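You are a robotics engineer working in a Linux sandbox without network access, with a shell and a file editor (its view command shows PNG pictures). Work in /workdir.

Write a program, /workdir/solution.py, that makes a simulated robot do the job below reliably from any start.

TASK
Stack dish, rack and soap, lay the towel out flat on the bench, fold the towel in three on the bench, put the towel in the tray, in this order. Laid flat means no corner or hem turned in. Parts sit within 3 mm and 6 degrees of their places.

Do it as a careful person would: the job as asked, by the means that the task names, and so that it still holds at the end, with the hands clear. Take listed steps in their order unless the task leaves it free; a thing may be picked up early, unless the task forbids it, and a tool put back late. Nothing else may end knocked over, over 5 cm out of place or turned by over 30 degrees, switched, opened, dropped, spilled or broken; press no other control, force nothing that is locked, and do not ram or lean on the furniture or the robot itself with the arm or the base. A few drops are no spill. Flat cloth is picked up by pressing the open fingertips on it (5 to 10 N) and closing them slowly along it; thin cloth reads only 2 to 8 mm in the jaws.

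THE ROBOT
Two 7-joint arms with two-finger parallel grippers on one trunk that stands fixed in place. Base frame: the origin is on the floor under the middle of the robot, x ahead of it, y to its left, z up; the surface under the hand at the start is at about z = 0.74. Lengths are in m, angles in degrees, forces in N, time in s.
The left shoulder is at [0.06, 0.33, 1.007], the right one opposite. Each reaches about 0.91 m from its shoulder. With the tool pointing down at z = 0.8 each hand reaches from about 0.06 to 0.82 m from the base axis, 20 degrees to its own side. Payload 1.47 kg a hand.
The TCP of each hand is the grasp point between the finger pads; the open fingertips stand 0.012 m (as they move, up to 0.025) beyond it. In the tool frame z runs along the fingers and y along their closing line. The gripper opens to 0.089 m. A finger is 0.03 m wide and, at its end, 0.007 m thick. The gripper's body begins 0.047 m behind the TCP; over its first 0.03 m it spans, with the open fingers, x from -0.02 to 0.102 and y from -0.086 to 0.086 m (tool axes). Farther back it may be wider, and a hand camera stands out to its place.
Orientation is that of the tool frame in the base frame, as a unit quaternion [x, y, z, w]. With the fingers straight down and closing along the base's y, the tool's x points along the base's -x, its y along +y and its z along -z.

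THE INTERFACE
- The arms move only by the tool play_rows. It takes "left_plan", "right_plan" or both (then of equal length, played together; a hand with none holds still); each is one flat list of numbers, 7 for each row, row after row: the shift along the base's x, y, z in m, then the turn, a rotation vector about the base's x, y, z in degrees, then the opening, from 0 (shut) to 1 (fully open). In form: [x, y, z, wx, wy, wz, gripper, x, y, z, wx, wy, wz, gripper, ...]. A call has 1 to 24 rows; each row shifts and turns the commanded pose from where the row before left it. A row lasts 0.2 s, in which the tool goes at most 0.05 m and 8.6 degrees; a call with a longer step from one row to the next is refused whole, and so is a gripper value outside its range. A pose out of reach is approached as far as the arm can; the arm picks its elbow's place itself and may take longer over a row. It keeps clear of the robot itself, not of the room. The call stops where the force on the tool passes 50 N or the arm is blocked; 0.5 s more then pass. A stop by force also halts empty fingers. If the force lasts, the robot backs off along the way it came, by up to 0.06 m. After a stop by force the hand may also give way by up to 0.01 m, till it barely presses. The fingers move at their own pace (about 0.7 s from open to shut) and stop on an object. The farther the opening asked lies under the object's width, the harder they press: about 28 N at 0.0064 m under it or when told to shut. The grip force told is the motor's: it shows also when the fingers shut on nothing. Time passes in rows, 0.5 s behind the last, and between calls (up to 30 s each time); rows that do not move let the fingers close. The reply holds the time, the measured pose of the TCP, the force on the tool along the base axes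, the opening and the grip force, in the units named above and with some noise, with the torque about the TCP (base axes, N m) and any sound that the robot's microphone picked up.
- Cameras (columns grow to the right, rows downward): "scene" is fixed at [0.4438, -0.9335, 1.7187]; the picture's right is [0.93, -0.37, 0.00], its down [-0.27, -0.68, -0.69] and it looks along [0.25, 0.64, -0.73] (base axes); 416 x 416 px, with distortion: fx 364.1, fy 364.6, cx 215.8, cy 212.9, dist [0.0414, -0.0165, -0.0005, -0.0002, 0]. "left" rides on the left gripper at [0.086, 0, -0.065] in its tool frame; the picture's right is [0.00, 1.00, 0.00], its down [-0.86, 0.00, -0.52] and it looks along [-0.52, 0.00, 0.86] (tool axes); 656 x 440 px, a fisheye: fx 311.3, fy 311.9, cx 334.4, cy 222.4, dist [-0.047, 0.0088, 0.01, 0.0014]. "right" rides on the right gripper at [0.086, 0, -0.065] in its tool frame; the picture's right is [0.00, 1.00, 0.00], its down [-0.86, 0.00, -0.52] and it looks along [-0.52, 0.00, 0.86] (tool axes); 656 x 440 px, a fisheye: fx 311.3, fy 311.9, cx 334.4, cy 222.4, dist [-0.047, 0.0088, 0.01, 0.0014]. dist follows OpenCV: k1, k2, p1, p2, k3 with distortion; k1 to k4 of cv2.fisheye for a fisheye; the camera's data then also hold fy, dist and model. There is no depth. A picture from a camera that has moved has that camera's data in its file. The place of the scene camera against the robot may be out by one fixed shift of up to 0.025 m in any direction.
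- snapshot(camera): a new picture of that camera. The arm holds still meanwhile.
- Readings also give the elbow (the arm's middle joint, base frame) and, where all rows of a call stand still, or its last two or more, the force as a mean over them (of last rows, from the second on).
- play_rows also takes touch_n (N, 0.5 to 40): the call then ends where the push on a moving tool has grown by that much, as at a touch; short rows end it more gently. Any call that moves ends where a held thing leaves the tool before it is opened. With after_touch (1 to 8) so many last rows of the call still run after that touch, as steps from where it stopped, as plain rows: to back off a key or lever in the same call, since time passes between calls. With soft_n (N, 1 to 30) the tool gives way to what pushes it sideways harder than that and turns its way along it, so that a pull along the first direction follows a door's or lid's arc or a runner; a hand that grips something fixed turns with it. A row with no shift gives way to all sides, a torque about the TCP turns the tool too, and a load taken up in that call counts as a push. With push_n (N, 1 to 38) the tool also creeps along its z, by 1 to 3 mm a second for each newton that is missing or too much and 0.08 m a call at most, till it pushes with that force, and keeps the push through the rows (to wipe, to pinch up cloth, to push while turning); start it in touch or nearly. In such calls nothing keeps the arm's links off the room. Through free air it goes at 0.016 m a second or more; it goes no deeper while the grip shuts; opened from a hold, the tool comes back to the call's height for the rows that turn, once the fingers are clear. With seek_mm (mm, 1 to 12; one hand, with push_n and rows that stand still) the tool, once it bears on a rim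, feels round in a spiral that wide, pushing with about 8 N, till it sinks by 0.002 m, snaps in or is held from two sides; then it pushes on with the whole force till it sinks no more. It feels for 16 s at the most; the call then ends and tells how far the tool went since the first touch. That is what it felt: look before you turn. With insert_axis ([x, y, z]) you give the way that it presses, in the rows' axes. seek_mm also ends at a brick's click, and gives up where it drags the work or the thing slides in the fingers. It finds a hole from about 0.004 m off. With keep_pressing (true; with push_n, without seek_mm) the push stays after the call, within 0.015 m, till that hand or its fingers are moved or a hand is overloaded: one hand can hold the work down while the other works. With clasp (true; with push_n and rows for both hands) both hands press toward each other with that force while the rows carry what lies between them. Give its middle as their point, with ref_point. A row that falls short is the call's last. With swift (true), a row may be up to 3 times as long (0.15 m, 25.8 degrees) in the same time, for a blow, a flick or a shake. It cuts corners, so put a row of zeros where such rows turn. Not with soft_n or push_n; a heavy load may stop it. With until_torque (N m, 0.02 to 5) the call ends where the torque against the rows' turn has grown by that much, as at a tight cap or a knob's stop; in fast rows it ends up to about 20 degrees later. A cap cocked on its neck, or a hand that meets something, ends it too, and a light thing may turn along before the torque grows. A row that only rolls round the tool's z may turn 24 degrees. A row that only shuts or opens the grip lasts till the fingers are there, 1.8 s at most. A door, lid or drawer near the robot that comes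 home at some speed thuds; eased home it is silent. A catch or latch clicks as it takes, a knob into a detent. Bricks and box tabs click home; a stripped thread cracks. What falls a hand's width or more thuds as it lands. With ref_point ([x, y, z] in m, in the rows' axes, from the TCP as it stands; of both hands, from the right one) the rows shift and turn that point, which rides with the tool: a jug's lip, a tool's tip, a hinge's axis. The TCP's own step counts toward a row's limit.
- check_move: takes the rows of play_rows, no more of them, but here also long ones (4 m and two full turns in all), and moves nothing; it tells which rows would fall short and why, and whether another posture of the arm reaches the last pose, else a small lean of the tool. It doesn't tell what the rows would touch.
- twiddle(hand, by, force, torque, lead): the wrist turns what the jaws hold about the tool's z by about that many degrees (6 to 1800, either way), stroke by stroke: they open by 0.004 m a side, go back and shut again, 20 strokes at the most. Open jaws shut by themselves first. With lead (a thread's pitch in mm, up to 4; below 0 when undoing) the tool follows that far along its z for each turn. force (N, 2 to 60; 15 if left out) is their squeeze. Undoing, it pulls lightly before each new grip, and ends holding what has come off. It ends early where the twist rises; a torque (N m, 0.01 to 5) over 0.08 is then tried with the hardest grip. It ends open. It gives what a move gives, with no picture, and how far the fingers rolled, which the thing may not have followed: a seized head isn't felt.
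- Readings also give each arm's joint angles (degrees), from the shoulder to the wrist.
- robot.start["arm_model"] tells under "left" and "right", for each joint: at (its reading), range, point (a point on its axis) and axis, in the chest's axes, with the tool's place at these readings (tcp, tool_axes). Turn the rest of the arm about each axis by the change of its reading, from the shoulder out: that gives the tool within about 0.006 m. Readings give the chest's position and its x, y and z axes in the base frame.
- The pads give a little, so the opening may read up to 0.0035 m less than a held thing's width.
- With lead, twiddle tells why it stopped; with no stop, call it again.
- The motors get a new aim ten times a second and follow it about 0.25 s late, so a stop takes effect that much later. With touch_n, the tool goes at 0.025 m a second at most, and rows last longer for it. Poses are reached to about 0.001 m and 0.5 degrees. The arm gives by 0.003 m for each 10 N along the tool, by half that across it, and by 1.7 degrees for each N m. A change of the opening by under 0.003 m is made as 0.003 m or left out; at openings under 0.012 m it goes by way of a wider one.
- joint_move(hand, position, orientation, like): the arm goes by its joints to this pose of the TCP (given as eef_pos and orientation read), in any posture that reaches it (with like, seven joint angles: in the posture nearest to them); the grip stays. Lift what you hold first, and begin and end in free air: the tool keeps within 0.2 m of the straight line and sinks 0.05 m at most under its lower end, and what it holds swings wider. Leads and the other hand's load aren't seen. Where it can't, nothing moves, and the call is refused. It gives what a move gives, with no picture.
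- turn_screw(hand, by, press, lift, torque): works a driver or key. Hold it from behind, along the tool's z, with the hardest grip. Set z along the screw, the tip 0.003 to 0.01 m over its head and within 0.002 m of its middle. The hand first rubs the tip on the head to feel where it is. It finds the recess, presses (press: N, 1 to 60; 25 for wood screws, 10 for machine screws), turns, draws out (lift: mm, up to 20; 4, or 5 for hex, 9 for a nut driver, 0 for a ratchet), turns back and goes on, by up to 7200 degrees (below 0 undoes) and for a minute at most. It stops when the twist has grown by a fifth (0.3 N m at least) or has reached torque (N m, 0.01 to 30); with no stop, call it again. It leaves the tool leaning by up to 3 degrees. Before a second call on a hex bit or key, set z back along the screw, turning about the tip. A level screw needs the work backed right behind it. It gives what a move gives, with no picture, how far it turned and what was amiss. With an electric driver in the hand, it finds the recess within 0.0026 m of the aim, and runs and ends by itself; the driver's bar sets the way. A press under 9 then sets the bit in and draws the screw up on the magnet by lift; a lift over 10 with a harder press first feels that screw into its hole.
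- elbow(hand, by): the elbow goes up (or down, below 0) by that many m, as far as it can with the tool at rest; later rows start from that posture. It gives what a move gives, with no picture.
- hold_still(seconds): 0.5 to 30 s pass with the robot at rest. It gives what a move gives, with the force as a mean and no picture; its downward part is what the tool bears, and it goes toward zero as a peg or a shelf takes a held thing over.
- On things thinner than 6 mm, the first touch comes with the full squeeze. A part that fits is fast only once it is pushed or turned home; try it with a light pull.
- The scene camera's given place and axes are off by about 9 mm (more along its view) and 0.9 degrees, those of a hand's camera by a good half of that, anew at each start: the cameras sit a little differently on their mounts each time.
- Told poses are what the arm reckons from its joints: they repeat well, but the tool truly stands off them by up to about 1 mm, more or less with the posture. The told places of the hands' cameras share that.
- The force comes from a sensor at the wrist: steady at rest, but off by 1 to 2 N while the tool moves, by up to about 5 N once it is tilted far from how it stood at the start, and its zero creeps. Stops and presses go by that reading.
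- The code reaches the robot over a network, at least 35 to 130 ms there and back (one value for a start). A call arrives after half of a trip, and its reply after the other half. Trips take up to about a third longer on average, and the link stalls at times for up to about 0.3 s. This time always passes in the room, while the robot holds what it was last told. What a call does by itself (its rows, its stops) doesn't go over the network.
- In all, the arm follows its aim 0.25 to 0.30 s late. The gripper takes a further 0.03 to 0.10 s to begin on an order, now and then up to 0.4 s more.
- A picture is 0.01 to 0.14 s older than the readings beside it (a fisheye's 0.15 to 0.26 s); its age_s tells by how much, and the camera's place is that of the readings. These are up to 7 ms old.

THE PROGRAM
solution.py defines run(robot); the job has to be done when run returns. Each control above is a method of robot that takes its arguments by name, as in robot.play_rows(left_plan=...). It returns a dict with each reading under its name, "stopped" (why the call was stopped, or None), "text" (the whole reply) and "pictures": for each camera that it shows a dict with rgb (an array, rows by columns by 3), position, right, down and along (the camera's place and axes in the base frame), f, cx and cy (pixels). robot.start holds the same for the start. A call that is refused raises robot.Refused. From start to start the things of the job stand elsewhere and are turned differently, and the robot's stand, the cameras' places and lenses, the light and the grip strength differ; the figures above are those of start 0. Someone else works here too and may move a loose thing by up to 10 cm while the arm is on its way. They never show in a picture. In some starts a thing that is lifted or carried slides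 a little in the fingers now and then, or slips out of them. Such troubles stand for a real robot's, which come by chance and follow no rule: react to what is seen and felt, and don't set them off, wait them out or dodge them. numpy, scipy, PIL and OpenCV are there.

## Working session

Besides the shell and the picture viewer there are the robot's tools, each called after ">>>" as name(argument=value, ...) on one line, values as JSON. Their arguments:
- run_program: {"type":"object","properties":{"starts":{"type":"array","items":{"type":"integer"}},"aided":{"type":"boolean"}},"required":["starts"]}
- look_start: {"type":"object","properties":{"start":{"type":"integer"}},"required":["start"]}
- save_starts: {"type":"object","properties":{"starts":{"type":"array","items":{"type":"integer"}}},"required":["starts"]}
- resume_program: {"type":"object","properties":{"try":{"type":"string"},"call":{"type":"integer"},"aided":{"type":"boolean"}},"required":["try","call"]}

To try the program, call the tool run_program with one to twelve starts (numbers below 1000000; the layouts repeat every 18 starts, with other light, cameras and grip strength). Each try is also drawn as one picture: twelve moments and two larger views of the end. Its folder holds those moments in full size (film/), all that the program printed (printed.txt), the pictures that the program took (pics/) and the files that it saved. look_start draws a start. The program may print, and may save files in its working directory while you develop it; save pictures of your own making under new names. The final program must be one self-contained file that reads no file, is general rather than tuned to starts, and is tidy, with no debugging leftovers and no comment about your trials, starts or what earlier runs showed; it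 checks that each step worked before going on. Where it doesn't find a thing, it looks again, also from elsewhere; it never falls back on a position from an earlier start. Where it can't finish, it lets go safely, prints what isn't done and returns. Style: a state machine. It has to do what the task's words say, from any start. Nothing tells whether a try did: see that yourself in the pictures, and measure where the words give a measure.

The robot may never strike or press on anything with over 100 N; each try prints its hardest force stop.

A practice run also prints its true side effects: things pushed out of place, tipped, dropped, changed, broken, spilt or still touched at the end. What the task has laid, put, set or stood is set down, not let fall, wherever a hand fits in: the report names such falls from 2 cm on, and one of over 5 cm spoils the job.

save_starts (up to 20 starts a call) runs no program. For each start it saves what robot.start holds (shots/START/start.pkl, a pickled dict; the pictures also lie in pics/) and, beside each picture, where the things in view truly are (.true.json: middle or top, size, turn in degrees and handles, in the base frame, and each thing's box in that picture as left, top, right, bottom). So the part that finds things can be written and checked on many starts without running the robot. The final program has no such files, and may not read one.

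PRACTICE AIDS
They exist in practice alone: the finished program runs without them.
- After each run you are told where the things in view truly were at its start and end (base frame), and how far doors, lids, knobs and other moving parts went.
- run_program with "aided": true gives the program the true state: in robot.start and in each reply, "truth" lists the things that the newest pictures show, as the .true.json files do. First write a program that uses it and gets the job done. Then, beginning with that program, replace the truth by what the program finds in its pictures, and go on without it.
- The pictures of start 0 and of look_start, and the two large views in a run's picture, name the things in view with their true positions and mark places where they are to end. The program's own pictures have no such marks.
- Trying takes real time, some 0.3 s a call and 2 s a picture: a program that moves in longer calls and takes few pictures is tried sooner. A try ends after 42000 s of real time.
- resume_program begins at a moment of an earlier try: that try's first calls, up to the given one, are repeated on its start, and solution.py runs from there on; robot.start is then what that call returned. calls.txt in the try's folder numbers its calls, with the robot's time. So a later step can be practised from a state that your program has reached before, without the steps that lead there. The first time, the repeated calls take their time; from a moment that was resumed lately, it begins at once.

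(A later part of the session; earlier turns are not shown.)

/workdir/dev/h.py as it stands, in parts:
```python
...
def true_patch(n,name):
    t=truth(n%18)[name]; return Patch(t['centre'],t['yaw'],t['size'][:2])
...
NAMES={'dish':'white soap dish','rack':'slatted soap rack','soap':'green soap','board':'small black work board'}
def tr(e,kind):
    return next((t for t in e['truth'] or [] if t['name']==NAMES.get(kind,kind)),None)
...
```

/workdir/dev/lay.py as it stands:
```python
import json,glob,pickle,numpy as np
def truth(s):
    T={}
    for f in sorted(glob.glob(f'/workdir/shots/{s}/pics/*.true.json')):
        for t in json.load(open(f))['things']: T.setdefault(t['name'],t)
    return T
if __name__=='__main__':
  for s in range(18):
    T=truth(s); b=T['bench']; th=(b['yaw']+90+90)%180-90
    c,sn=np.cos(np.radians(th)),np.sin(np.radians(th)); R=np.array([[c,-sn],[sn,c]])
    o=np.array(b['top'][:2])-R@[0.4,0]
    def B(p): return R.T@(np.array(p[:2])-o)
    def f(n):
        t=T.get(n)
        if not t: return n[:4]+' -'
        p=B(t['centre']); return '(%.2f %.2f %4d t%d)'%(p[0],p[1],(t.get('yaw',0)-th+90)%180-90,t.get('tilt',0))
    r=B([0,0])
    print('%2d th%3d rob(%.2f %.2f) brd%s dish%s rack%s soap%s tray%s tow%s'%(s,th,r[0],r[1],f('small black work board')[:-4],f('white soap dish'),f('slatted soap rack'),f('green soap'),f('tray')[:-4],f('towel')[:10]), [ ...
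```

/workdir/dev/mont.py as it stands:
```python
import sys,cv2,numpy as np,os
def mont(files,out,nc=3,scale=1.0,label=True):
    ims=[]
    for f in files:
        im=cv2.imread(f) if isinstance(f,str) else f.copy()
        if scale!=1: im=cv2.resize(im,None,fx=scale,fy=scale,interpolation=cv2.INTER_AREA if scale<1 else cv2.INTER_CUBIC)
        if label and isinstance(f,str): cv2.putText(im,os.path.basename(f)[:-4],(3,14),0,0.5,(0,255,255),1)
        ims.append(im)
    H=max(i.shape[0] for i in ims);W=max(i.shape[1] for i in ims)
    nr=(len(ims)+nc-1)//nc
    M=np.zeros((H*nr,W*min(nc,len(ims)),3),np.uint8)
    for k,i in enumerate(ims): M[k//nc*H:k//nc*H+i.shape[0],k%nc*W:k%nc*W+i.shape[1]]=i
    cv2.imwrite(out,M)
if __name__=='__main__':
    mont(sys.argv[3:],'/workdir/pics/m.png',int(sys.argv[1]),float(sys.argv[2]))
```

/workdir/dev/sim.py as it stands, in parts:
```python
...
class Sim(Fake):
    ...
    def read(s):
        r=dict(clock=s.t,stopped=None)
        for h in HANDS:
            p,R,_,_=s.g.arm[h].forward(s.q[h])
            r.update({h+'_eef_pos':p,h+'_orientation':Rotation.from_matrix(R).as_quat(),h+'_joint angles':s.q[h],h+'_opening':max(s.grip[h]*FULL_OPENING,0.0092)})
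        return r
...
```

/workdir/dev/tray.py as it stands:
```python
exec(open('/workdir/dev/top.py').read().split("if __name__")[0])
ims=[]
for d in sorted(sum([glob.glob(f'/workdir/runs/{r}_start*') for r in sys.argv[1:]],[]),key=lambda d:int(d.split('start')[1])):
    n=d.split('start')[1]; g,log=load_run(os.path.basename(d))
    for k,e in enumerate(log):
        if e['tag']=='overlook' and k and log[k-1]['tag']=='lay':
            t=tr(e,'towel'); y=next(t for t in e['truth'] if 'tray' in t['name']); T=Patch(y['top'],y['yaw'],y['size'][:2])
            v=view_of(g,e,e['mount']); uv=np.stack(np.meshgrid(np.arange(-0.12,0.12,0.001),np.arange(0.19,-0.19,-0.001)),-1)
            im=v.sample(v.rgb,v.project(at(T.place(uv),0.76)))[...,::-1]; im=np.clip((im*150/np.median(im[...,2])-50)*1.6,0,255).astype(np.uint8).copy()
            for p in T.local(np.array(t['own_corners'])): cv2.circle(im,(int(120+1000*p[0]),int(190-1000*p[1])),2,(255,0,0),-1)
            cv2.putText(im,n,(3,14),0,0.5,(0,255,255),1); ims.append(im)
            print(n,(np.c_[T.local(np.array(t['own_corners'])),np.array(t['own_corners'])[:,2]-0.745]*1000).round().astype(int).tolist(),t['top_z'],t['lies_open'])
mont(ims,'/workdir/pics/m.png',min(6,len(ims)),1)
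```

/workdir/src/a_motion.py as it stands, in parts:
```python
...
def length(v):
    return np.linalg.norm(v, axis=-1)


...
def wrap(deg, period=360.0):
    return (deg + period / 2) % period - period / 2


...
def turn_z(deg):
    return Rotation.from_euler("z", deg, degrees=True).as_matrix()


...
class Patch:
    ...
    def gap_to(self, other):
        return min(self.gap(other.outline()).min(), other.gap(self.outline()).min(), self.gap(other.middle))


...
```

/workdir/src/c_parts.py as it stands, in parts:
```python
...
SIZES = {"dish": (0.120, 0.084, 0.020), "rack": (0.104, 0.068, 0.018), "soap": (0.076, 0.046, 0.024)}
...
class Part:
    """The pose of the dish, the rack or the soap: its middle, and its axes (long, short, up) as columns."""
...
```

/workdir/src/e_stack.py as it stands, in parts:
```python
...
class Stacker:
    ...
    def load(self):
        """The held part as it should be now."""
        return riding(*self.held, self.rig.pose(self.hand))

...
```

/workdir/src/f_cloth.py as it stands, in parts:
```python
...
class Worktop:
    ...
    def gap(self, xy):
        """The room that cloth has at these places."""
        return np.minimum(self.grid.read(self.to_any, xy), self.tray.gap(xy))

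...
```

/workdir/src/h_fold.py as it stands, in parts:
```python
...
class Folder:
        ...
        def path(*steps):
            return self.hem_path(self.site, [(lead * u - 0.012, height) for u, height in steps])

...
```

```bash
cd /workdir && python3 dev/rep.py 029 19 25 31 33 34 35 38 39 45 48 53 | cut -c1-900; python3 dev/tray.py 029; cat dev/sim.py | head -80; cat dev/mkres.py
```

```text
19(1) D R S @82 {0- .22 169x248 f654 d70 b42} HEAP p0/10 d34 p5/9 d46 p5/7 PEAK p5/6 sp23 {0- .67 402x260 f746 d97 b16} HEAP p0/6 d44 p7/5 PEAK p7/5 sp23 {0- .88 388x302 f889 d47 b28} HEMn p6/6 >n {0- .96 401x306 f932 d35 b14} HEMn p6/6 >f {0- .93 372x305 f963 d10 b8} HEMn p6/5 >n {0+ 1.0 401x303 f981 d10 b10} FOLD p5/4 {1+ .68 267x306 f970 d13 b10 short -1,0} FOLD p5/4 {2+ .35 135x312 f962 d10 b10 short 1,9} CARRY p0/12 {2+ .33 135x313 f933 d12 b11 short 0,9} END Done. t586
25(7) D R S @114 {0- .21 171x220 f683 d90 b27} HEAP p0/11 d36 p5/10 d51 p5/6 PEAK p4/5 sp23 {0- .92 396x300 f926 d23 b6} HEMn p6/4 >n {0+ 1.0 400x303 f984 d8 b8} FOLD p5/6 {1+ .67 266x306 f974 d9 b6 short 0,1} FOLD p6/6 {2+ .34 134x310 f975 d7 b8 short -2,-1} CARRY p0/12 {2+ .32 134x310 f932 d13 b10 short 1,0} END Done. t427
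31(13) D [#21 a move was stopped: stopped in row 8 (left hand): the held thing left the tool; the comman] find D R S @113 {0- .2 158x219 f707 d57 b38} HEAP p0/11 d32 p7/10 d48 p5/5 PEAK p7/5 sp24 {0- .86 391x302 f852 d38 b10} HEMn p6/6 >n {0+ 1.0 401x303 f979 d10 b6} FOLD p6/6 {1+ .68 266x306 f983 d9 b6 short 4,8} FOLD p6/6 {2+ .34 130x316 f960 d10 b10 short 7,9} CARRY p0/11 {2+ .34 142x315 f917 d18 b22 short -14,0} END Done. t427
33(15) D R S @98 {0- .2 163x230 f694 d55 b34} HEAP p0/7 d39 p8/7 d51 p8/7 PEAK p5/7 sp23 {0- .76 385x289 f805 d47 b46} HEMn p6/8 >f {0- .83 403x289 f839 d60 b68} HEMn p3/6 >f {0- .99 401x302 f959 d25 b30} HEMn p6/7 >n {0- 1.0 404x301 f972 d22 b29} HEMf p6/7 >f {0+ 1.0 397x303 f974 d11 b8} FOLD p7/6 {1+ .67 262x306 f968 d12 b8 short 6,3} FOLD p6/6 {2+ .35 132x310 f967 d9 b8 short 4,1} CARRY p0/12 {2+ .34 143x306 f905 d16 b17 short -14,0} END Done. t544
34(16) D R S @108 {0- .2 160x238 f683 d59 b41} HEAP p0/13 d36 p6/12 d52 p6/7 PEAK p6/7 sp24 {0- .88 400x303 f858 d59 b78} HEMn p5/6 >n {0- .87 385x302 f889 d47 b62} HEMn p6/6 >f {0+ .98 400x300 f966 d12 b8} FOLD p4/4 {1+ .68 267x303 f971 d10 b6 short 0,1} FOLD p5/4 {2+ .34 136x310 f945 d10 b8 short 0,7} CARRY p0/12 {2+ .33 139x312 f931 d13 b8 short -2,-6} END Done. t479
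35(17) D R S @107 {0- .2 155x245 f639 d71 b70} HEAP p8/0 d39 p8/5 d52 p8/5 PEAK p3/5 sp24 {0- .89 387x303 f905 d45 b17} HEMn p6/7 >n {0- .96 402x304 f941 d25 b19} HEMn p9/7 >f {0+ 1.0 405x305 f969 d13 b10} FOLD p4/4 {1+ .68 266x308 f964 d15 b10 short 6,5} FOLD p5/4 {2+ .34 133x315 f940 d10 b8 short 7,3} CARRY p0/12 {2+ .32 135x311 f943 d10 b9 short 5,2} END Done. t457
38(2) D R S @107 {0- .2 154x244 f678 d57 b48} HEAP p8/0 d38 p8/7 d46 MISS0/7 p8/7 PEAK p8/8 sp22 {0- .87 380x306 f886 d33 b8} HEMn p4/6 >n {0+ 1.0 404x304 f975 d8 b8} FOLD p4/4 {1+ .68 268x309 f964 d9 b8 short 3,2} FOLD p4/6 {2+ .33 135x317 f926 d13 b10 short 7,3} CARRY p0/12 {2+ .33 137x305 f933 d12 b12 short 7,-1} END Done. t432
39(3) D R S @91 {0- .2 161x219 f704 d63 b49} HEAP p11/0 d36 p10/5 d46 p3/5 PEAK [#101 no corner trails clearly] {0- .35 211x292 f682 d78 b85} HEAP p0/8 d37 p5/8 d48 p5/8 PEAK p4/6 sp22 {0- .83 389x292 f855 d57 b26} HEMn p6/4 >n {0- 1.0 400x302 f970 d16 b5} HEMf p6/4 >f {0+ 1.0 403x302 f975 d9 b6} FOLD p4/4 {1+ .68 266x306 f963 d9 b6 short 6,4} FOLD p4/4 {2+ .35 135x314 f943 d10 b9 short 2,3} CARRY p12/30 {2+ .33 140x312 f915 d15 b16 short -3,0} END Done. t536
45(9) D R S @119 {0- .19 158x230 f668 d51 b40} HEAP p0/12 d27 p10/11 d41 p10/6 d52 p8/6 PEAK p7/6 sp20 {0- .77 389x268 f888 d37 b40} HEMn p6/6 >f {0- .83 403x290 f833 d83 b60} HEAP p7/0 d50 p7/5 PEAK p7/4 sp23 {0- .85 364x306 f898 d24 b9} HEMn p9/11 >n {0- .87 356x307 f950 d12 b8} HEMf p6/6 >f {0+ 1.0 397x301 f984 d9 b8} FOLD p4/4 {1+ .68 267x306 f966 d12 b8 short 0,8} FOLD p6/6 {2+ .34 136x310 f962 d7 b6 short -2,-1} CARRY [#306 the towel has been moved] {2+ .34 138x314 f938 d9 b8 short -4,-3} CARRY p0/12 {2+ .33 142x310 f924 d15 b8 short -8,-2} END Done. t677
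48(12) D R [#33 the rack has been moved] find R S @108 {0- .2 161x242 f652 d79 b34} HEAP p0/10 d40 p5/9 d42 p5/8 d52 p7/8 PEAK p4/8 sp21 {0- .73 407x259 f812 d74 b89} HEAP p4/0 d52 p4/6 PEAK p4/7 sp22 {0- .8 388x294 f841 d49 b51} HEMn p5/6 >f {0- .93 401x295 f918 d33 b20} HEMn p6/6 >n {0+ 1.0 401x303 f975 d11 b8} FOLD p4/4 {1+ .68 267x307 f961 d10 b7 short 0,0} FOLD p4/4 {2+ .33 136x313 f943 d10 b9 short 0,-1} CARRY p0/11 {2+ .32 137x304 f931 d10 b9 short 2,3} END Done. t629
53(17) D R [#34 the rack has been moved] find R S @102 {0- .2 158x242 f637 d68 b64} HEAP p8/0 d39 p8/8 d49 p7/7 PEAK p5/7 sp23 {0- .81 393x294 f824 d57 b22} HEMn p6/6 >n {0+ 1.0 400x304 f972 d11 b8} FOLD p5/5 {1+ .68 266x306 f966 d9 b6 short 1,1} FOLD p6/6 {2+ .34 134x312 f966 d9 b8 short 0,0} CARRY p0/12 {2+ .33 143x310 f912 d16 b15 short -12,-18} END Done. t409
19 [[61, 148, 15], [25, -143, 19], [-82, -128, 25], [-34, 161, 25]] 0.776 0.33
25 [[-37, -146, 20], [-62, 145, 15], [43, 144, 23], [70, -137, 25]] 0.776 0.32
31 [[68, 148, 18], [31, -144, 16], [-75, -130, 12], [-40, 159, 26]] 0.776 0.34
33 [[60, 143, 16], [17, -144, 15], [-88, -130, 14], [-35, 154, 22]] 0.776 0.34
34 [[-37, 164, 24], [-47, -111, 21], [57, -129, 22], [67, 165, 25]] 0.776 0.33
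35 [[61, 148, 17], [29, -140, 20], [-78, -126, 25], [-43, 159, 25]] 0.776 0.32
38 [[65, -138, 10], [38, 150, 22], [-65, 148, 11], [-44, -143, 20]] 0.775 0.33
39 [[-71, -152, 21], [-16, 139, 26], [89, 115, 25], [39, -169, 9]] 0.777 0.33
45 [[-36, 149, 24], [-55, -136, 11], [68, -137, 27], [67, 155, 25]] 0.775 0.33
48 [[-39, 134, 21], [-39, -144, 21], [61, -156, 21], [65, 134, 22]] 0.775 0.32
53 [[72, 152, 13], [25, -128, 10], [-70, -116, 25], [-29, 172, 20]] 0.778 0.33
"""sim.py SEEDS [layouts]: kinematic dry run of the towel states with a scripted cloth"""
exec(open('/workdir/dev/h.py').read())
import io,contextlib,traceback
class Sim(Fake):
    def __init__(s,n):
        super().__init__(n); s.g=Rig(Fake(n)); s.g.bench=true_bench(n); s.q={h:s.g.joints(h) for h in HANDS}; s.grip=dict.fromkeys(HANDS,1.0); s.t=0; s.worst={}; s.tag=''
        s.start={**s.start,**s.read()}
    def read(s):
        r=dict(clock=s.t,stopped=None)
        for h in HANDS:
            p,R,_,_=s.g.arm[h].forward(s.q[h])
            r.update({h+'_eef_pos':p,h+'_orientation':Rotation.from_matrix(R).as_quat(),h+'_joint angles':s.q[h],h+'_opening':max(s.grip[h]*FULL_OPENING,0.0092)})
        return r
    def note(s):
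        m=min(s.g.margin(h,s.q[h],s.q[OTHER[h]]) for h in HANDS); s.worst[s.tag]=min(s.worst.get(s.tag,1),m)
    def play_rows(s,**kw):
        rows={h:np.reshape(kw[h+'_plan'],(-1,7)) for h in HANDS if h+'_plan' in kw}; P={h:list(s.g.arm[h].forward(s.q[h])[:2]) for h in rows}
        for k in range(len(next(iter(rows.values())))):
            for h,r in rows.items():
                assert length(r[k,:3])<=0.05 and length(r[k,3:6])<=8.6 and 0<=r[k,6]<=1,r[k]
                P[h]=[P[h][0]+r[k,:3],Rotation.from_rotvec(r[k,3:6],degrees=True).as_matrix()@P[h][1]]
                s.q[h]=s.g.arm[h].track(s.q[h],[Pose.from_axes(*P[h],0)]*2)[-1]; s.grip[h]=r[k,6]
            s.t+=0.2; s.note()
            if 'touch_n' in kw and s.tag=='spread' and JOB.rig.now.update(s.read()) is None and JOB.hands.apart()>0.225: return {**s.read(),'stopped':'touch'}
        s.t+=0.6; return s.read()
    def joint_move(s,hand,position,like,orientation):
        for s.q[hand] in np.linspace(s.q[hand],like,10): s.note()
        s.t+=3; return s.read()
    def snapshot(s,camera):
        p,R,_,_=s.g.arm[camera].forward(s.q[camera]); pic=dict(s.start['pictures'][camera])
        pic.update(position=p+R@CAMERA_IN_TOOL,right=R@[0,1,0],down=R@[-0.857,0,-0.515],along=R@[-0.515,0,0.857]); return {'pictures':{camera:pic}}
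def vinit(v,rig,hand,picture,mount): v.hand,v.picture,v.mount,v.rgb=hand,picture,mount,picture['rgb']; v.seen=v.unhidden(rig); v.poly=POLY[0]
def vclasses(v,points):
    G=Grid((0.5,0),1.0,0,0.001); m=np.zeros(G.points.shape[:2],np.uint8); cv2.fillPoly(m,[G.pixels(v.poly).astype(np.int32)],1)
    f=np.where(G.read(m,points)>0.5,PINK,WOOD); f[v.sample(v.seen,v.project(points))<0.99]=UNSEEN; return f
POLY=[None]; RNG=[None]; CUR=[None]
def hook(cls,name,after=None):
    f=getattr(cls,name)
    def g(s,*a,**k):
        old=ROBOT.tag; ROBOT.tag=name; r=f(s,*a,**k)
        if after: after(s,*a)
        ROBOT.tag=old; return r
    setattr(cls,name,g)
N=lambda *s:RNG[0].normal(size=len(s))*s
def jit(p,d,a,size): return Patch(p.middle+N(d,d),p.angle+N(a)[0],size)
def h_hang(o): POLY[0]=jit(o.trails[o.holder],0.015,12,(0,0)).place([(0.07,0),(0.15,0.07),(0.3,0.05),(0.3,-0.05),(0.15,-0.07)])
def h_peaks(o): POLY[0]=jit(o.across,0.01,4,(0,0)).place([(0,0.2),(0.12,0.07),(0.06,0),(0.12,-0.07),(0,-0.2)])
def ear(f,end): return f.place(np.array([(-0.2,-0.15),(0.15,-0.15),(0.2,-0.09),(0.2,0.15),(-0.2,0.15)])*[end,1])
def h_out(o): CUR[0]=jit(o.site,0.012,5,TOWEL_SIZE); POLY[0]=ear(CUR[0],1)
def h_anew(o,lead):
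    CUR[0]=jit(Patch(o.site.place([-0.012,0]),o.site.angle,(0,0)),0.008,2,TOWEL_SIZE); o.n=getattr(o,'n',0)+1
    POLY[0]=CUR[0].corners() if o.n>=PASSES else ear(CUR[0],lead); OUT.append('N' if lead<0 else 'F')
def h_fold(o,sheet,f,end,flap,layers,pull=0):
    POLY[0]=jit(Patch(f.place([-end*flap/2+end*pull,0]),f.angle,(0,0)),0.003,1,f.size-[flap,0]).corners(); OUT.append('fold%.0f'%(100*pull))
def h_lay(o): POLY[0]=jit(o.top.tray,0.005,2,(0.3,0.13)).corners(); OUT.append('lay-'+o.hand[0])
def one(a):
    global ROBOT,JOB,OUT,PASSES
    n,seed=a; RNG[0]=np.random.default_rng(seed*18+n); ROBOT=Sim(n); JOB=J=Job(ROBOT); OUT=[]; PASSES=seed%3+1
    J.rig.bench=true_bench(n); J.tray,board,J.clutter=PLACES[n]
    J.stacker=Stacker(J.rig,J.eyes,'left',board); J.stacker.parts={k:Part(k,truth(n)[NAMES[k]]['centre'],turn_z(true_patch(n,NAMES[k]).angle+(90 if truth(n)[NAMES[k]]['size'][0]<truth(n)[NAMES[k]]['size'][1] else 0))) for k in SIZES}
    J.stacker.parts['dish']=J.stacker.dish_site() or J.stacker.parts['dish']
    POLY[0]=np.array(truth(n)['towel']['centre'][:2])+np.array([heading(a)*r for a,r in zip(np.arange(0,360,90)+N(50),0.12+N(*[0.015]*4))])
    try:
        J.eyes.park('right'); J.eyes.look_over('left',board.middle,0.21,60,20); ROBOT.worst={}
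        state,bad=J.plan_room,0
        while state!=J.check_stack and bad<3 and ROBOT.t<900:
            try: state=state()
            except Trouble as e: OUT.append('[%s/%s: %s]'%(state.__name__,ROBOT.tag,e)); state=J.recovery; bad+=1
    except Exception: OUT.append(traceback.format_exc()[-600:])
    s=J.hands.site
    return '%d/%d %s a%.0f %s t%d %s'%(n,seed,s.middle.round(2),s.angle,' '.join(OUT),ROBOT.t,' '.join('%s:%.0f'%(k,1000*v) for k,v in ROBOT.worst.items() if v<0.015))
def places(n):
    g=Rig(Fake(n)); V=[View(g,h,g.robot.start['pictures'][h],np.zeros(6)) for h in HANDS]; b=true_bench(n); board=find_board(V,b); tray=find_tray(V[1],b)
    return tray,board,find_clutter(V,b,[Patch(board.middle,board.angle,board.size+0.15),tray])
if not os.path.exists('/workdir/dev/places.pkl'): pickle.dump([places(n) for n in range(18)],open('/workdir/dev/places.pkl','wb'))
PLACES=pickle.load(open('/workdir/dev/places.pkl','rb'))
View.__init__,View.classes=vinit,vclasses; find_tray=lambda *a:None; hanging_length=lambda *a:RNG[0].choice([0.35,0.5])
hook(Opener,'hang',h_hang); hook(Opener,'trail_peaks',h_peaks); hook(Folder,'lay_out',h_out); hook(Folder,'lay_anew',h_anew); hook(Folder,'fold',h_fold); hook(Carrier,'lay',h_lay)
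for c,k in ((Opener,'take_heap'),(Opener,'trail'),(Opener,'hand_over'),(Opener,'take_peak'),(Folder,'spread'),(Folder,'take_hem'),(Carrier,'take'),(Hands,'overlook'),(Hands,'put_down')): hook(c,k)
if __name__=='__main__':
"""mkres.py RUN: writes dev/r0.py, which rebuilds a Job in a resumed try of that run (aided)"""
exec(open('/workdir/dev/h.py').read())
PL=pickle.load(open('/workdir/dev/places.pkl','rb')); out={}
L=lambda p:(p.middle.tolist(),float(p.angle),np.array(p.size).tolist())
for d in sum([glob.glob(f'/workdir/runs/{r}_start*') for r in sys.argv[1:]],[]):
    n=int(d.split('start')[1]); log=pickle.load(open(d+'/log.pkl','rb')); tray,board,cl=PL[n%18]; t=next(tr(e,'dish') for e in log[::-1] if tr(e,'dish'))
    out[n]=dict(bench=L(true_bench(n)),tray=L(tray),board=L(true_patch(n,NAMES['board'])),clutter=[L(c) for c in cl],mount=log[-1]['mount'].tolist(),dish=(t['centre'],t['yaw']),keys=[e['now']['left_eef_pos'] for e in log])
    call=0; m=[]
    for l in open(d+'/debug.txt'):
        if l[0]=='#' and 'LOOK' not in l: call=l.split()[1]
        if l.startswith('STATE carry'): m.append(call)
    print(n,'carry',m)
st=Fake(0).start
open('/workdir/dev/r0.py','w').write('false=False\nRES=%r\nST0=%s\n'%(out,json.dumps({k:st[k] for k in ('arm_model','chest position','chest axes')},default=lambda a:a.tolist()))+'''
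def resumed(robot):
    for k,v in ST0.items(): robot.start.setdefault(k,v)
    SPY.append(Spy(robot)); J=Job(SPY[0]); MOUNT.append(J.eyes.mount); globals()['print']=lambda *a:say('PRINT',*a)
    R=min(RES.values(),key=lambda R:length(np.array(R['keys'])-robot.start['left_eef_pos']).min())
    J.rig.bench=Patch(*R['bench']); J.tray=Patch(*R['tray']); J.clutter=[Patch(*c) for c in R['clutter']]; J.eyes.mount['left']=np.array(R['mount'])
    J.stacker=Stacker(J.rig,J.eyes,'left',Patch(*R['board'])); J.stacker.parts['dish']=Part('dish',R['dish'][0],turn_z(R['dish'][1]))
    J.stacker.parts.update({k:J.stacker.seat(k) for k in ('rack','soap')}); J.undone.discard(STEPS[0]); J.plan_room(); return J
''')
```

View /workdir/pics/m.png

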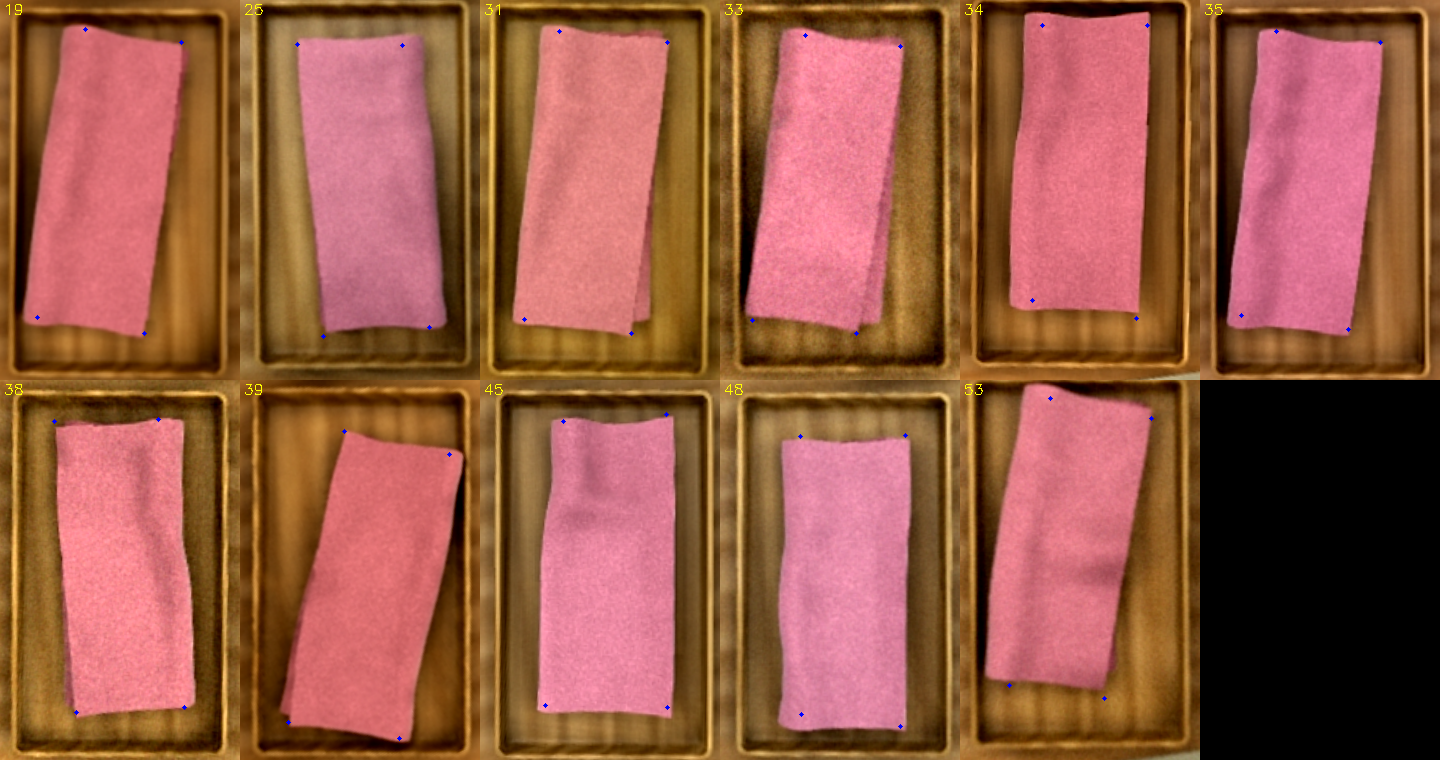

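```bash
cd /workdir && cat dev/h.py; cat src/d_eyes.py; ls runs | awk -F_ '{print $1}' | uniq -c | tr '\n' ';'; sed -n 80,100p dev/sim.py; cat dev/mk.sh; ls dev
```

```text
"""dev header: loads the sources and gives offline helpers"""
import glob,pickle,sys,time,json,os
for _f in sorted(glob.glob('/workdir/src/[a-y]_*.py')): exec(compile(open(_f).read(),_f,'exec'))
sys.path.insert(0,'/workdir/dev')
from lay import truth
from mont import mont
np.set_printoptions(precision=3,suppress=True,linewidth=190)
class Fake:
    class Refused(Exception): pass
    def __init__(s,n): s.start=pickle.load(open(f'/workdir/shots/{n%18}/start.pkl','rb'))
def true_bench(n):
    b=truth(n%18)['bench']; return Patch(b['top'],wrap(b['yaw']+90,180),(0.8,1.2))
def true_patch(n,name):
    t=truth(n%18)[name]; return Patch(t['centre'],t['yaw'],t['size'][:2])
def load_run(run):
    """-> rig, list of (entry, picture)"""
    n=int(run.split('start')[1]); log=pickle.load(open(f'/workdir/runs/{run}/log.pkl','rb'))
    files=[f for f in sorted(glob.glob(f'/workdir/runs/{run}/pics/*.png')) if not os.path.basename(f).startswith('000') and 'scene' not in f]
    g=Rig(Fake(n)); g.bench=true_bench(n)
    for e,f in zip(log,files[-len(log):]): e['picture']['rgb']=cv2.imread(f)[...,::-1].copy(); e['file']=f
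    return g,log
def view_of(g,e,mount):
    g.now=e['now']; return View(g,e['hand'],e['picture'],mount)
NAMES={'dish':'white soap dish','rack':'slatted soap rack','soap':'green soap','board':'small black work board'}
def tr(e,kind):
    return next((t for t in e['truth'] or [] if t['name']==NAMES.get(kind,kind)),None)
def err(part,t):
    if part is None: return 'NONE'
    if t is None: return 'no truth s%.2f'%part.support
    d=(part.p-t['centre'])*1000
    return '(%.1f %.1f %.1f y%.1f t%.0f/%d s%.2f)'%(*d,wrap(part.yaw-t['yaw'],180),part.tilt,t['tilt'],part.support)
def draw(view,parts,scale=2,pad=25):
    im=cv2.resize(view.rgb[...,::-1].astype(np.uint8),None,fx=scale,fy=scale,interpolation=cv2.INTER_CUBIC); al=[]
    for p in parts:
        if p is None: continue
        px=(view.project(p.edges(view.camera()[0])[0])+0.5)*scale-0.5; al.append(px)
        for u in px: cv2.circle(im,tuple((u*4).astype(int)),4,(0,0,255),-1,cv2.LINE_AA,2)
    if al:
        al=np.vstack(al); lo=np.maximum(al.min(0)-pad,0).astype(int); hi=(al.max(0)+pad).astype(int); im=im[lo[1]:hi[1],lo[0]:hi[0]]
    return im


# ---------------------------------------------------------------- looking

class Eyes:
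    """Takes pictures with the hand cameras, from poses that the arms have room for."""

    def __init__(self, rig):
        self.rig = rig
        self.mount = {h: np.zeros(6) for h in HANDS}

    def look(self, hand):
        picture = self.rig.robot.snapshot(camera=hand)["pictures"][hand]
        return View(self.rig, hand, picture, self.mount[hand])

    def rise(self, hand, z):
        """Takes a hand up to this height, if it is lower."""
        way = z - self.rig.pose(hand).p[2]
        if way > 0.01:
            self.rig.follow({hand: self.rig.above(hand, way)})

    def look_over(self, hand, target, height, turn, lean):
        """A picture from above the target; the wrist is turned by about `turn` from the arm's own bearing."""
        rig, arm, plans = self.rig, self.rig.arm[hand], []
        out = arm.azimuth(target)
        for more, less, ahead in itertools.product((0, 25, -25, 50, -50, 90, -90), (0, 12), (0.0, -0.06, 0.06, -0.14)):
            yaw = out + turn + more
            pose = Pose((0, 0, 0), yaw, heading(yaw) * (lean - less))
            place = at(np.asarray(target)[:2] + ahead * heading(out), BENCH_Z + height) - pose.axes @ CAMERA_IN_TOOL
            plans.append((abs(more) / 40 + less / 15 + abs(ahead) / 0.04, [pose.moved_to(place)]))
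        pose = rig.pick(hand, [plan[1:] for plan in sorted(plans, key=lambda plan: plan[0])], rig.joints(OTHER[hand]))[0][0]
        self.rise(hand, min(pose.p[2], BENCH_Z + 0.13))
        rig.go(hand, pose, grip=1.0, settle=2)
        return self.look(hand)

    def park(self, hand):
        """Puts a hand in front of its own shoulder, out of the other's way."""
        rig = self.rig
        plans = [([Pose(at(rig.arm[hand].shoulder[:2] + reach * heading(rig.bench.angle + SIDE[hand] * swing), BENCH_Z + 0.31),
                        rig.bench.angle)],) for swing, reach in itertools.product((0, -10, -20), (0.34, 0.40))]
        pose = rig.pick(hand, plans)[0][0]
        if length(rig.pose(hand).p - pose.p) > 0.02:
            self.rise(hand, BENCH_Z + 0.15)
            rig.go(hand, pose)
      1 002;      1 003;      1 004;      1 005;      1 006;      1 007;      1 008;      1 009;      1 010;      1 011;      1 012;      3 013;     12 014;      4 015;      6 016;      6 017;      6 018;     12 019;      1 020;     10 021;     12 022;     10 023;     12 024;     12 025;     12 026;     12 027;      1 028;     12 029;if __name__=='__main__':
    import multiprocessing as mp; cv2.setNumThreads(1)
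    with mp.Pool(2) as p:
        for l in p.imap(one,[(int(n),int(s)) for n in (sys.argv[2:] or range(18)) for s in sys.argv[1].split(',')]): print(l,flush=True)
#!/bin/bash
# usage: mk.sh experiment.py ... -> solution.py (dev build); no arguments: final build
cd /workdir; if [ $# = 0 ]; then cat src/[a-y]_*.py > solution.py; else cat src/[a-y]_*.py dev/x_common.py "$@" > solution.py; fi; python3 dev/smoke.py 2>&1 | tail -5 | cut -c1-200
a_motion_v1.py
base.py
c1.py
e1.py
e2.py
e3.py
e4.py
e5.py
e6.py
e7.py
e8.py
e9.py
f0.py
f1.py
f2.py
f3.py
g0.py
g1.py
g2.py
g3.py
h.py
ins.py
k1.py
k2.py
k3.py
k4.py
k5.py
k6.py
k7.py
k8.py
lay.py
mk.sh
mkres.py
mont.py
mounts14.pkl
p1.py
p2.py
p3.py
places.pkl
q1.py
q2.py
q3.py
q4.py
q5.py
q6.py
q7.py
r0.py
r1.py
rep.py
s1.py
s2.py
s3.py
s4.py
side.py
sim.py
simv.py
smoke.py
sub.py
t1.py
t2.py
t3.py
t4.py
t5.py
t6.py
top.py
tray.py
v1.py
v2.py
v3.py
v4.py
v5.py
v6.py
v7.py
why.py
x_common.py
```

```bash
cd /workdir && sed -n 120,240p src/c_parts.py
```

```text
    for other in others:
        if other.kind != part.kind and other.p[2] > part.p[2] + 0.002:
            in_sight &= ~other.covers(eye, points)
    found = in_sight & (top > 3.0) & (np.abs(shift) <= reach + 1)
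    return in_sight, found, pixels + shift[:, None] * normal, normal


def adjust(parts, matches, scale, heights, mount=None):
    """Moves the parts, and the camera's mount if it is given, so that their edges come to lie on the matched ones.

    Each part has a list of (view, its match). The kinds in `heights` lie level with their middles that high.
    """
    def misses(change):
        trial = None if mount is None else mount + change[-6:]
        terms = [change[-6:] if mount is None else 0.5 * trial / MOUNT_SPREAD]
        for k, part in enumerate(parts):
            own = change[6 * k:6 * k + 6]
            moved = part.nudged(own)
            terms.append(own / np.repeat([0.01, 0.15], 3))
            if part.kind in heights:
                terms.append(np.tile(np.r_[moved.axes[:2, 2] / 0.05, (moved.p[2] - heights[part.kind]) / 0.01], 100))
            for view, (_, found, pixels, normal) in matches[k]:
                seen_at = view.project(moved.edges(view.camera(trial)[0])[0], trial)
                terms.append(((seen_at - pixels) * normal).sum(-1)[found])
        return np.concatenate(terms)

    change = optimize.least_squares(misses, np.zeros(6 * len(parts) + 6), loss="cauchy", f_scale=scale, x_scale=0.001, max_nfev=8).x
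    if mount is not None:
        mount += change[-6:]
    return [part.nudged(change[6 * k:6 * k + 6]) for k, part in enumerate(parts)]


def fit_parts(views, parts, reaches, heights=(), rest=(), mount=None):
    """Fits the parts to the pictures, looking for their edges ever nearer by. The `rest` may hide some edges."""
    for reach in reaches:
        matches = [[(v, match_edges(v, part, [*parts, *rest], reach)) for v in views] for part in parts]
        parts = adjust(parts, matches, 0.25 * reach, heights, mount)
    for part in parts:
        hits = sight = 0
        for view in views:
            in_sight, found, pixels, _ = match_edges(view, part, [*parts, *rest], 2)
            hits += (found & (length(view.project(part.edges(view.camera()[0])[0]) - pixels) < 1.0)).sum()
            sight += in_sight.sum()
        part.support = hits / max(sight, 0.25 * len(views) * len(Part.MARKS[part.look][0]))
    return parts


def calibrate(views, sightings, mount):
    """Finds how the camera sits on its mount, and the parts, each from its list of (view, its pose in that view)."""
    parts = [max((part for _, part in seen), key=lambda part: part.support) for seen in sightings]
    matches = [[(view, match_edges(view, part.facing(best.yaw), (), 2)) for view, part in seen if part.support > best.support - 0.12]
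               for best, seen in zip(parts, sightings)]
    parts = fit_parts(views, adjust(parts, matches, 10.0, (), mount), (5, 3), mount=mount)
    parts = [refit(views, part) for part in parts]
    heights = {}
    for part in parts:
        resting = min((z + part.size[2] / 2 for z in (BENCH_Z, BOARD_Z)), key=lambda z: abs(z - part.p[2]))
        if part.tilt < 5 and abs(resting - part.p[2]) < 0.0045:
            heights[part.kind] = resting
    return fit_parts(views, parts, (3, 2, 2), heights, mount=mount)


def refit(views, guess):
    """Fits one part; where its edges do not all match, also from guesses that are tilted."""
    best = fit_parts(views, [guess], (9, 6, 4, 3, 2))[0]
    for angle in (0, 180, 90, 270, 45, 135, 225, 315):
        if best.support > 0.93:
            break
        tilted = guess.nudged(np.r_[0.0, 0.0, 0.0, 0.22 * heading(guess.yaw + angle), 0.0])
        best = max(best, fit_parts(views, [tilted], (7, 4, 3, 2))[0], key=lambda part: part.support)
    return best


def guess_part(view, kind, bench, around, half, z):
    """Rough poses of a part, from its colour or its stripes on the level z."""
    grid = Grid(around, half, z, 0.002)
    found = view.classes(grid.points)
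    found[bench.gap(grid.points) > -0.005] = UNSEEN
    colour = view.sample(view.colour, view.project(grid.points))
    size = np.array(SIZES[kind])
    if kind == "rack":
        patches = [match_slats(grid, np.where(found == UNSEEN, 0.0, np.minimum(colour[..., 2] + colour[..., 0], 0.0)))]
    else:
        mask = found == GREEN if kind == "soap" else np.isin(found, (WHITE, GREY)) & (colour[..., 2] > -0.1)
        mask = ndimage.binary_opening(ndimage.binary_fill_holes(ndimage.binary_closing(mask, iterations=2)), iterations=2)
        patches = [grid.box(blob) for blob in grid.blobs(mask, 0.3 * size[0] * size[1])]
        patches = [p for p in patches if (np.abs(p.size / size[:2] - 1) < 0.45).all()]
    return [Part(kind, at(p.middle, z - size[2] * (0.0 if kind == "soap" else 0.5)), turn_z(p.angle)) for p in patches]


def match_slats(grid, brightness):
    """The place where four bright slats have three dark gaps between them."""
    offsets = np.stack(np.meshgrid(*[np.arange(-32, 33) * grid.pitch] * 2), -1)
    best = (-np.inf, None)
    for angle in np.arange(-90.0, 90.0, 3.0):
        u, v = np.moveaxis(np.abs(Patch((0, 0), angle, (0, 0)).local(offsets)), -1, 0)
        inside = (v < SLATS[-1] + SLAT_WIDTH / 2) & (u < SIZES["rack"][0] / 2)
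        gaps = inside & (np.abs(wrap(v, SLAT_PITCH)) < (SLAT_PITCH - SLAT_WIDTH) / 2) & (u < RAIL_FROM)
        slats = inside & (np.abs(wrap(v, SLAT_PITCH)) > (SLAT_PITCH - SLAT_WIDTH) / 2)
        score = cv2.filter2D(brightness.astype(np.float32), -1, slats / slats.sum() - gaps / gaps.sum())
        _, top, _, where = cv2.minMaxLoc(score)
        if top > best[0]:
            best = (top, Patch(grid.place(where), angle, SIZES["rack"][:2]))
    return best[1]


def find_part(view, kind, bench, around, half, z=BOARD_Z + 0.015):
    """The part's pose from one picture, or None."""
    parts = [refit([view], guess) for guess in guess_part(view, kind, bench, around, half, z)]
    return max((part for part in parts if part.support > 0.6), key=lambda part: part.support, default=None)


def find_board(views, bench):
    grid = Grid(bench.place([-0.15, 0.0]), 0.65, BOARD_Z, 0.004)
    evidence = 0.0
    for view in views:
        found = view.classes(grid.points)
        evidence = evidence + ((found == DARK) + 0.2 * (found == GREY) - 0.3 * (found == WOOD))
    evidence = evidence * (bench.gap(grid.points) < -0.005) / len(views)
    board, score = grid.match(evidence, BOARD_SIZE, np.arange(-90.0, 90.0, 5.0), {-0.002: 1, 0.002: -1, 0.02: -1, 0.022: 0})
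    return board if score > 0.008 else None
```

```bash
cd /workdir && cat > dev/m1.py <<'EOF'
"""all jumps of parts between two looks with open fingers"""
exec(open('/workdir/dev/h.py').read())
seen=set()
for d in sorted(glob.glob('/workdir/runs/0[12]*_start*')):
    if not os.path.exists(d+'/log.pkl'): continue
    n=int(d.split('start')[1]); log=pickle.load(open(d+'/log.pkl','rb')); last={}; board=true_patch(n,NAMES['board']); pe=None
    for e in log:
        if not isinstance(e,dict) or 'truth' not in e: break
        for k in SIZES:
            t=tr(e,k)
            if not t: continue
            P=Part(k,t['centre'],turn_z(t['yaw'])); P.tilt=t['tilt']
            if k in last and length((P.p-last[k].p)[:2])>0.006 and abs(wrap(P.yaw-last[k].yaw,180))<2.5 and e['now']['clock']-pe['now']['clock']<9 and e['now']['left_finger_force']<3 and pe['now']['left_finger_force']<3:
                key=(n,k,tuple((P.p-last[k].p).round(2)))
                if key not in seen:
                    seen.add(key)
                    print(d[14:],k,'t%.0f'%e['now']['clock'],'d%.3f'%length((P.p-last[k].p)[:2]),'dz%.3f'%(P.p[2]-last[k].p[2]),'tilt',P.tilt,'gaps',{o:round(P.patch.gap_to(last[o].patch),3) for o in last if o!=k},'board %.3f %.3f'%(board.gap(P.p),board.gap_to(P.patch)))
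            last[k]=P
        pe=e
EOF
python3 dev/m1.py
```

```text
014_start0 soap t41 d0.030 dz0.000 tilt 0 gaps {'dish': np.float64(0.135), 'rack': np.float64(0.016)} board -0.048 -0.071
016_start2 dish t28 d0.071 dz-0.012 tilt 0 gaps {'rack': np.float64(0.114), 'soap': np.float64(0.184)} board 0.070 0.021
017_start11 soap t111 d0.100 dz0.000 tilt 0 gaps {'dish': np.float64(0.047), 'rack': np.float64(0.054)} board -0.060 -0.074
018_start7 soap t205 d0.067 dz0.000 tilt 0 gaps {'dish': np.float64(0.021), 'rack': np.float64(0.032)} board -0.041 -0.074
026_start5 rack t62 d0.092 dz-0.007 tilt 0 gaps {'dish': np.float64(0.059), 'soap': np.float64(0.071)} board 0.073 0.019
027_start30 rack t59 d0.037 dz0.000 tilt 0 gaps {'dish': np.float64(0.029), 'soap': np.float64(0.008)} board -0.065 -0.073
027_start32 rack t60 d0.051 dz0.000 tilt 0 gaps {'dish': np.float64(0.083), 'soap': np.float64(0.01)} board -0.056 -0.069
029_start21 rack t54 d0.030 dz0.000 tilt 0 gaps {'dish': np.float64(0.065), 'soap': np.float64(0.01)} board -0.074 -0.074
```

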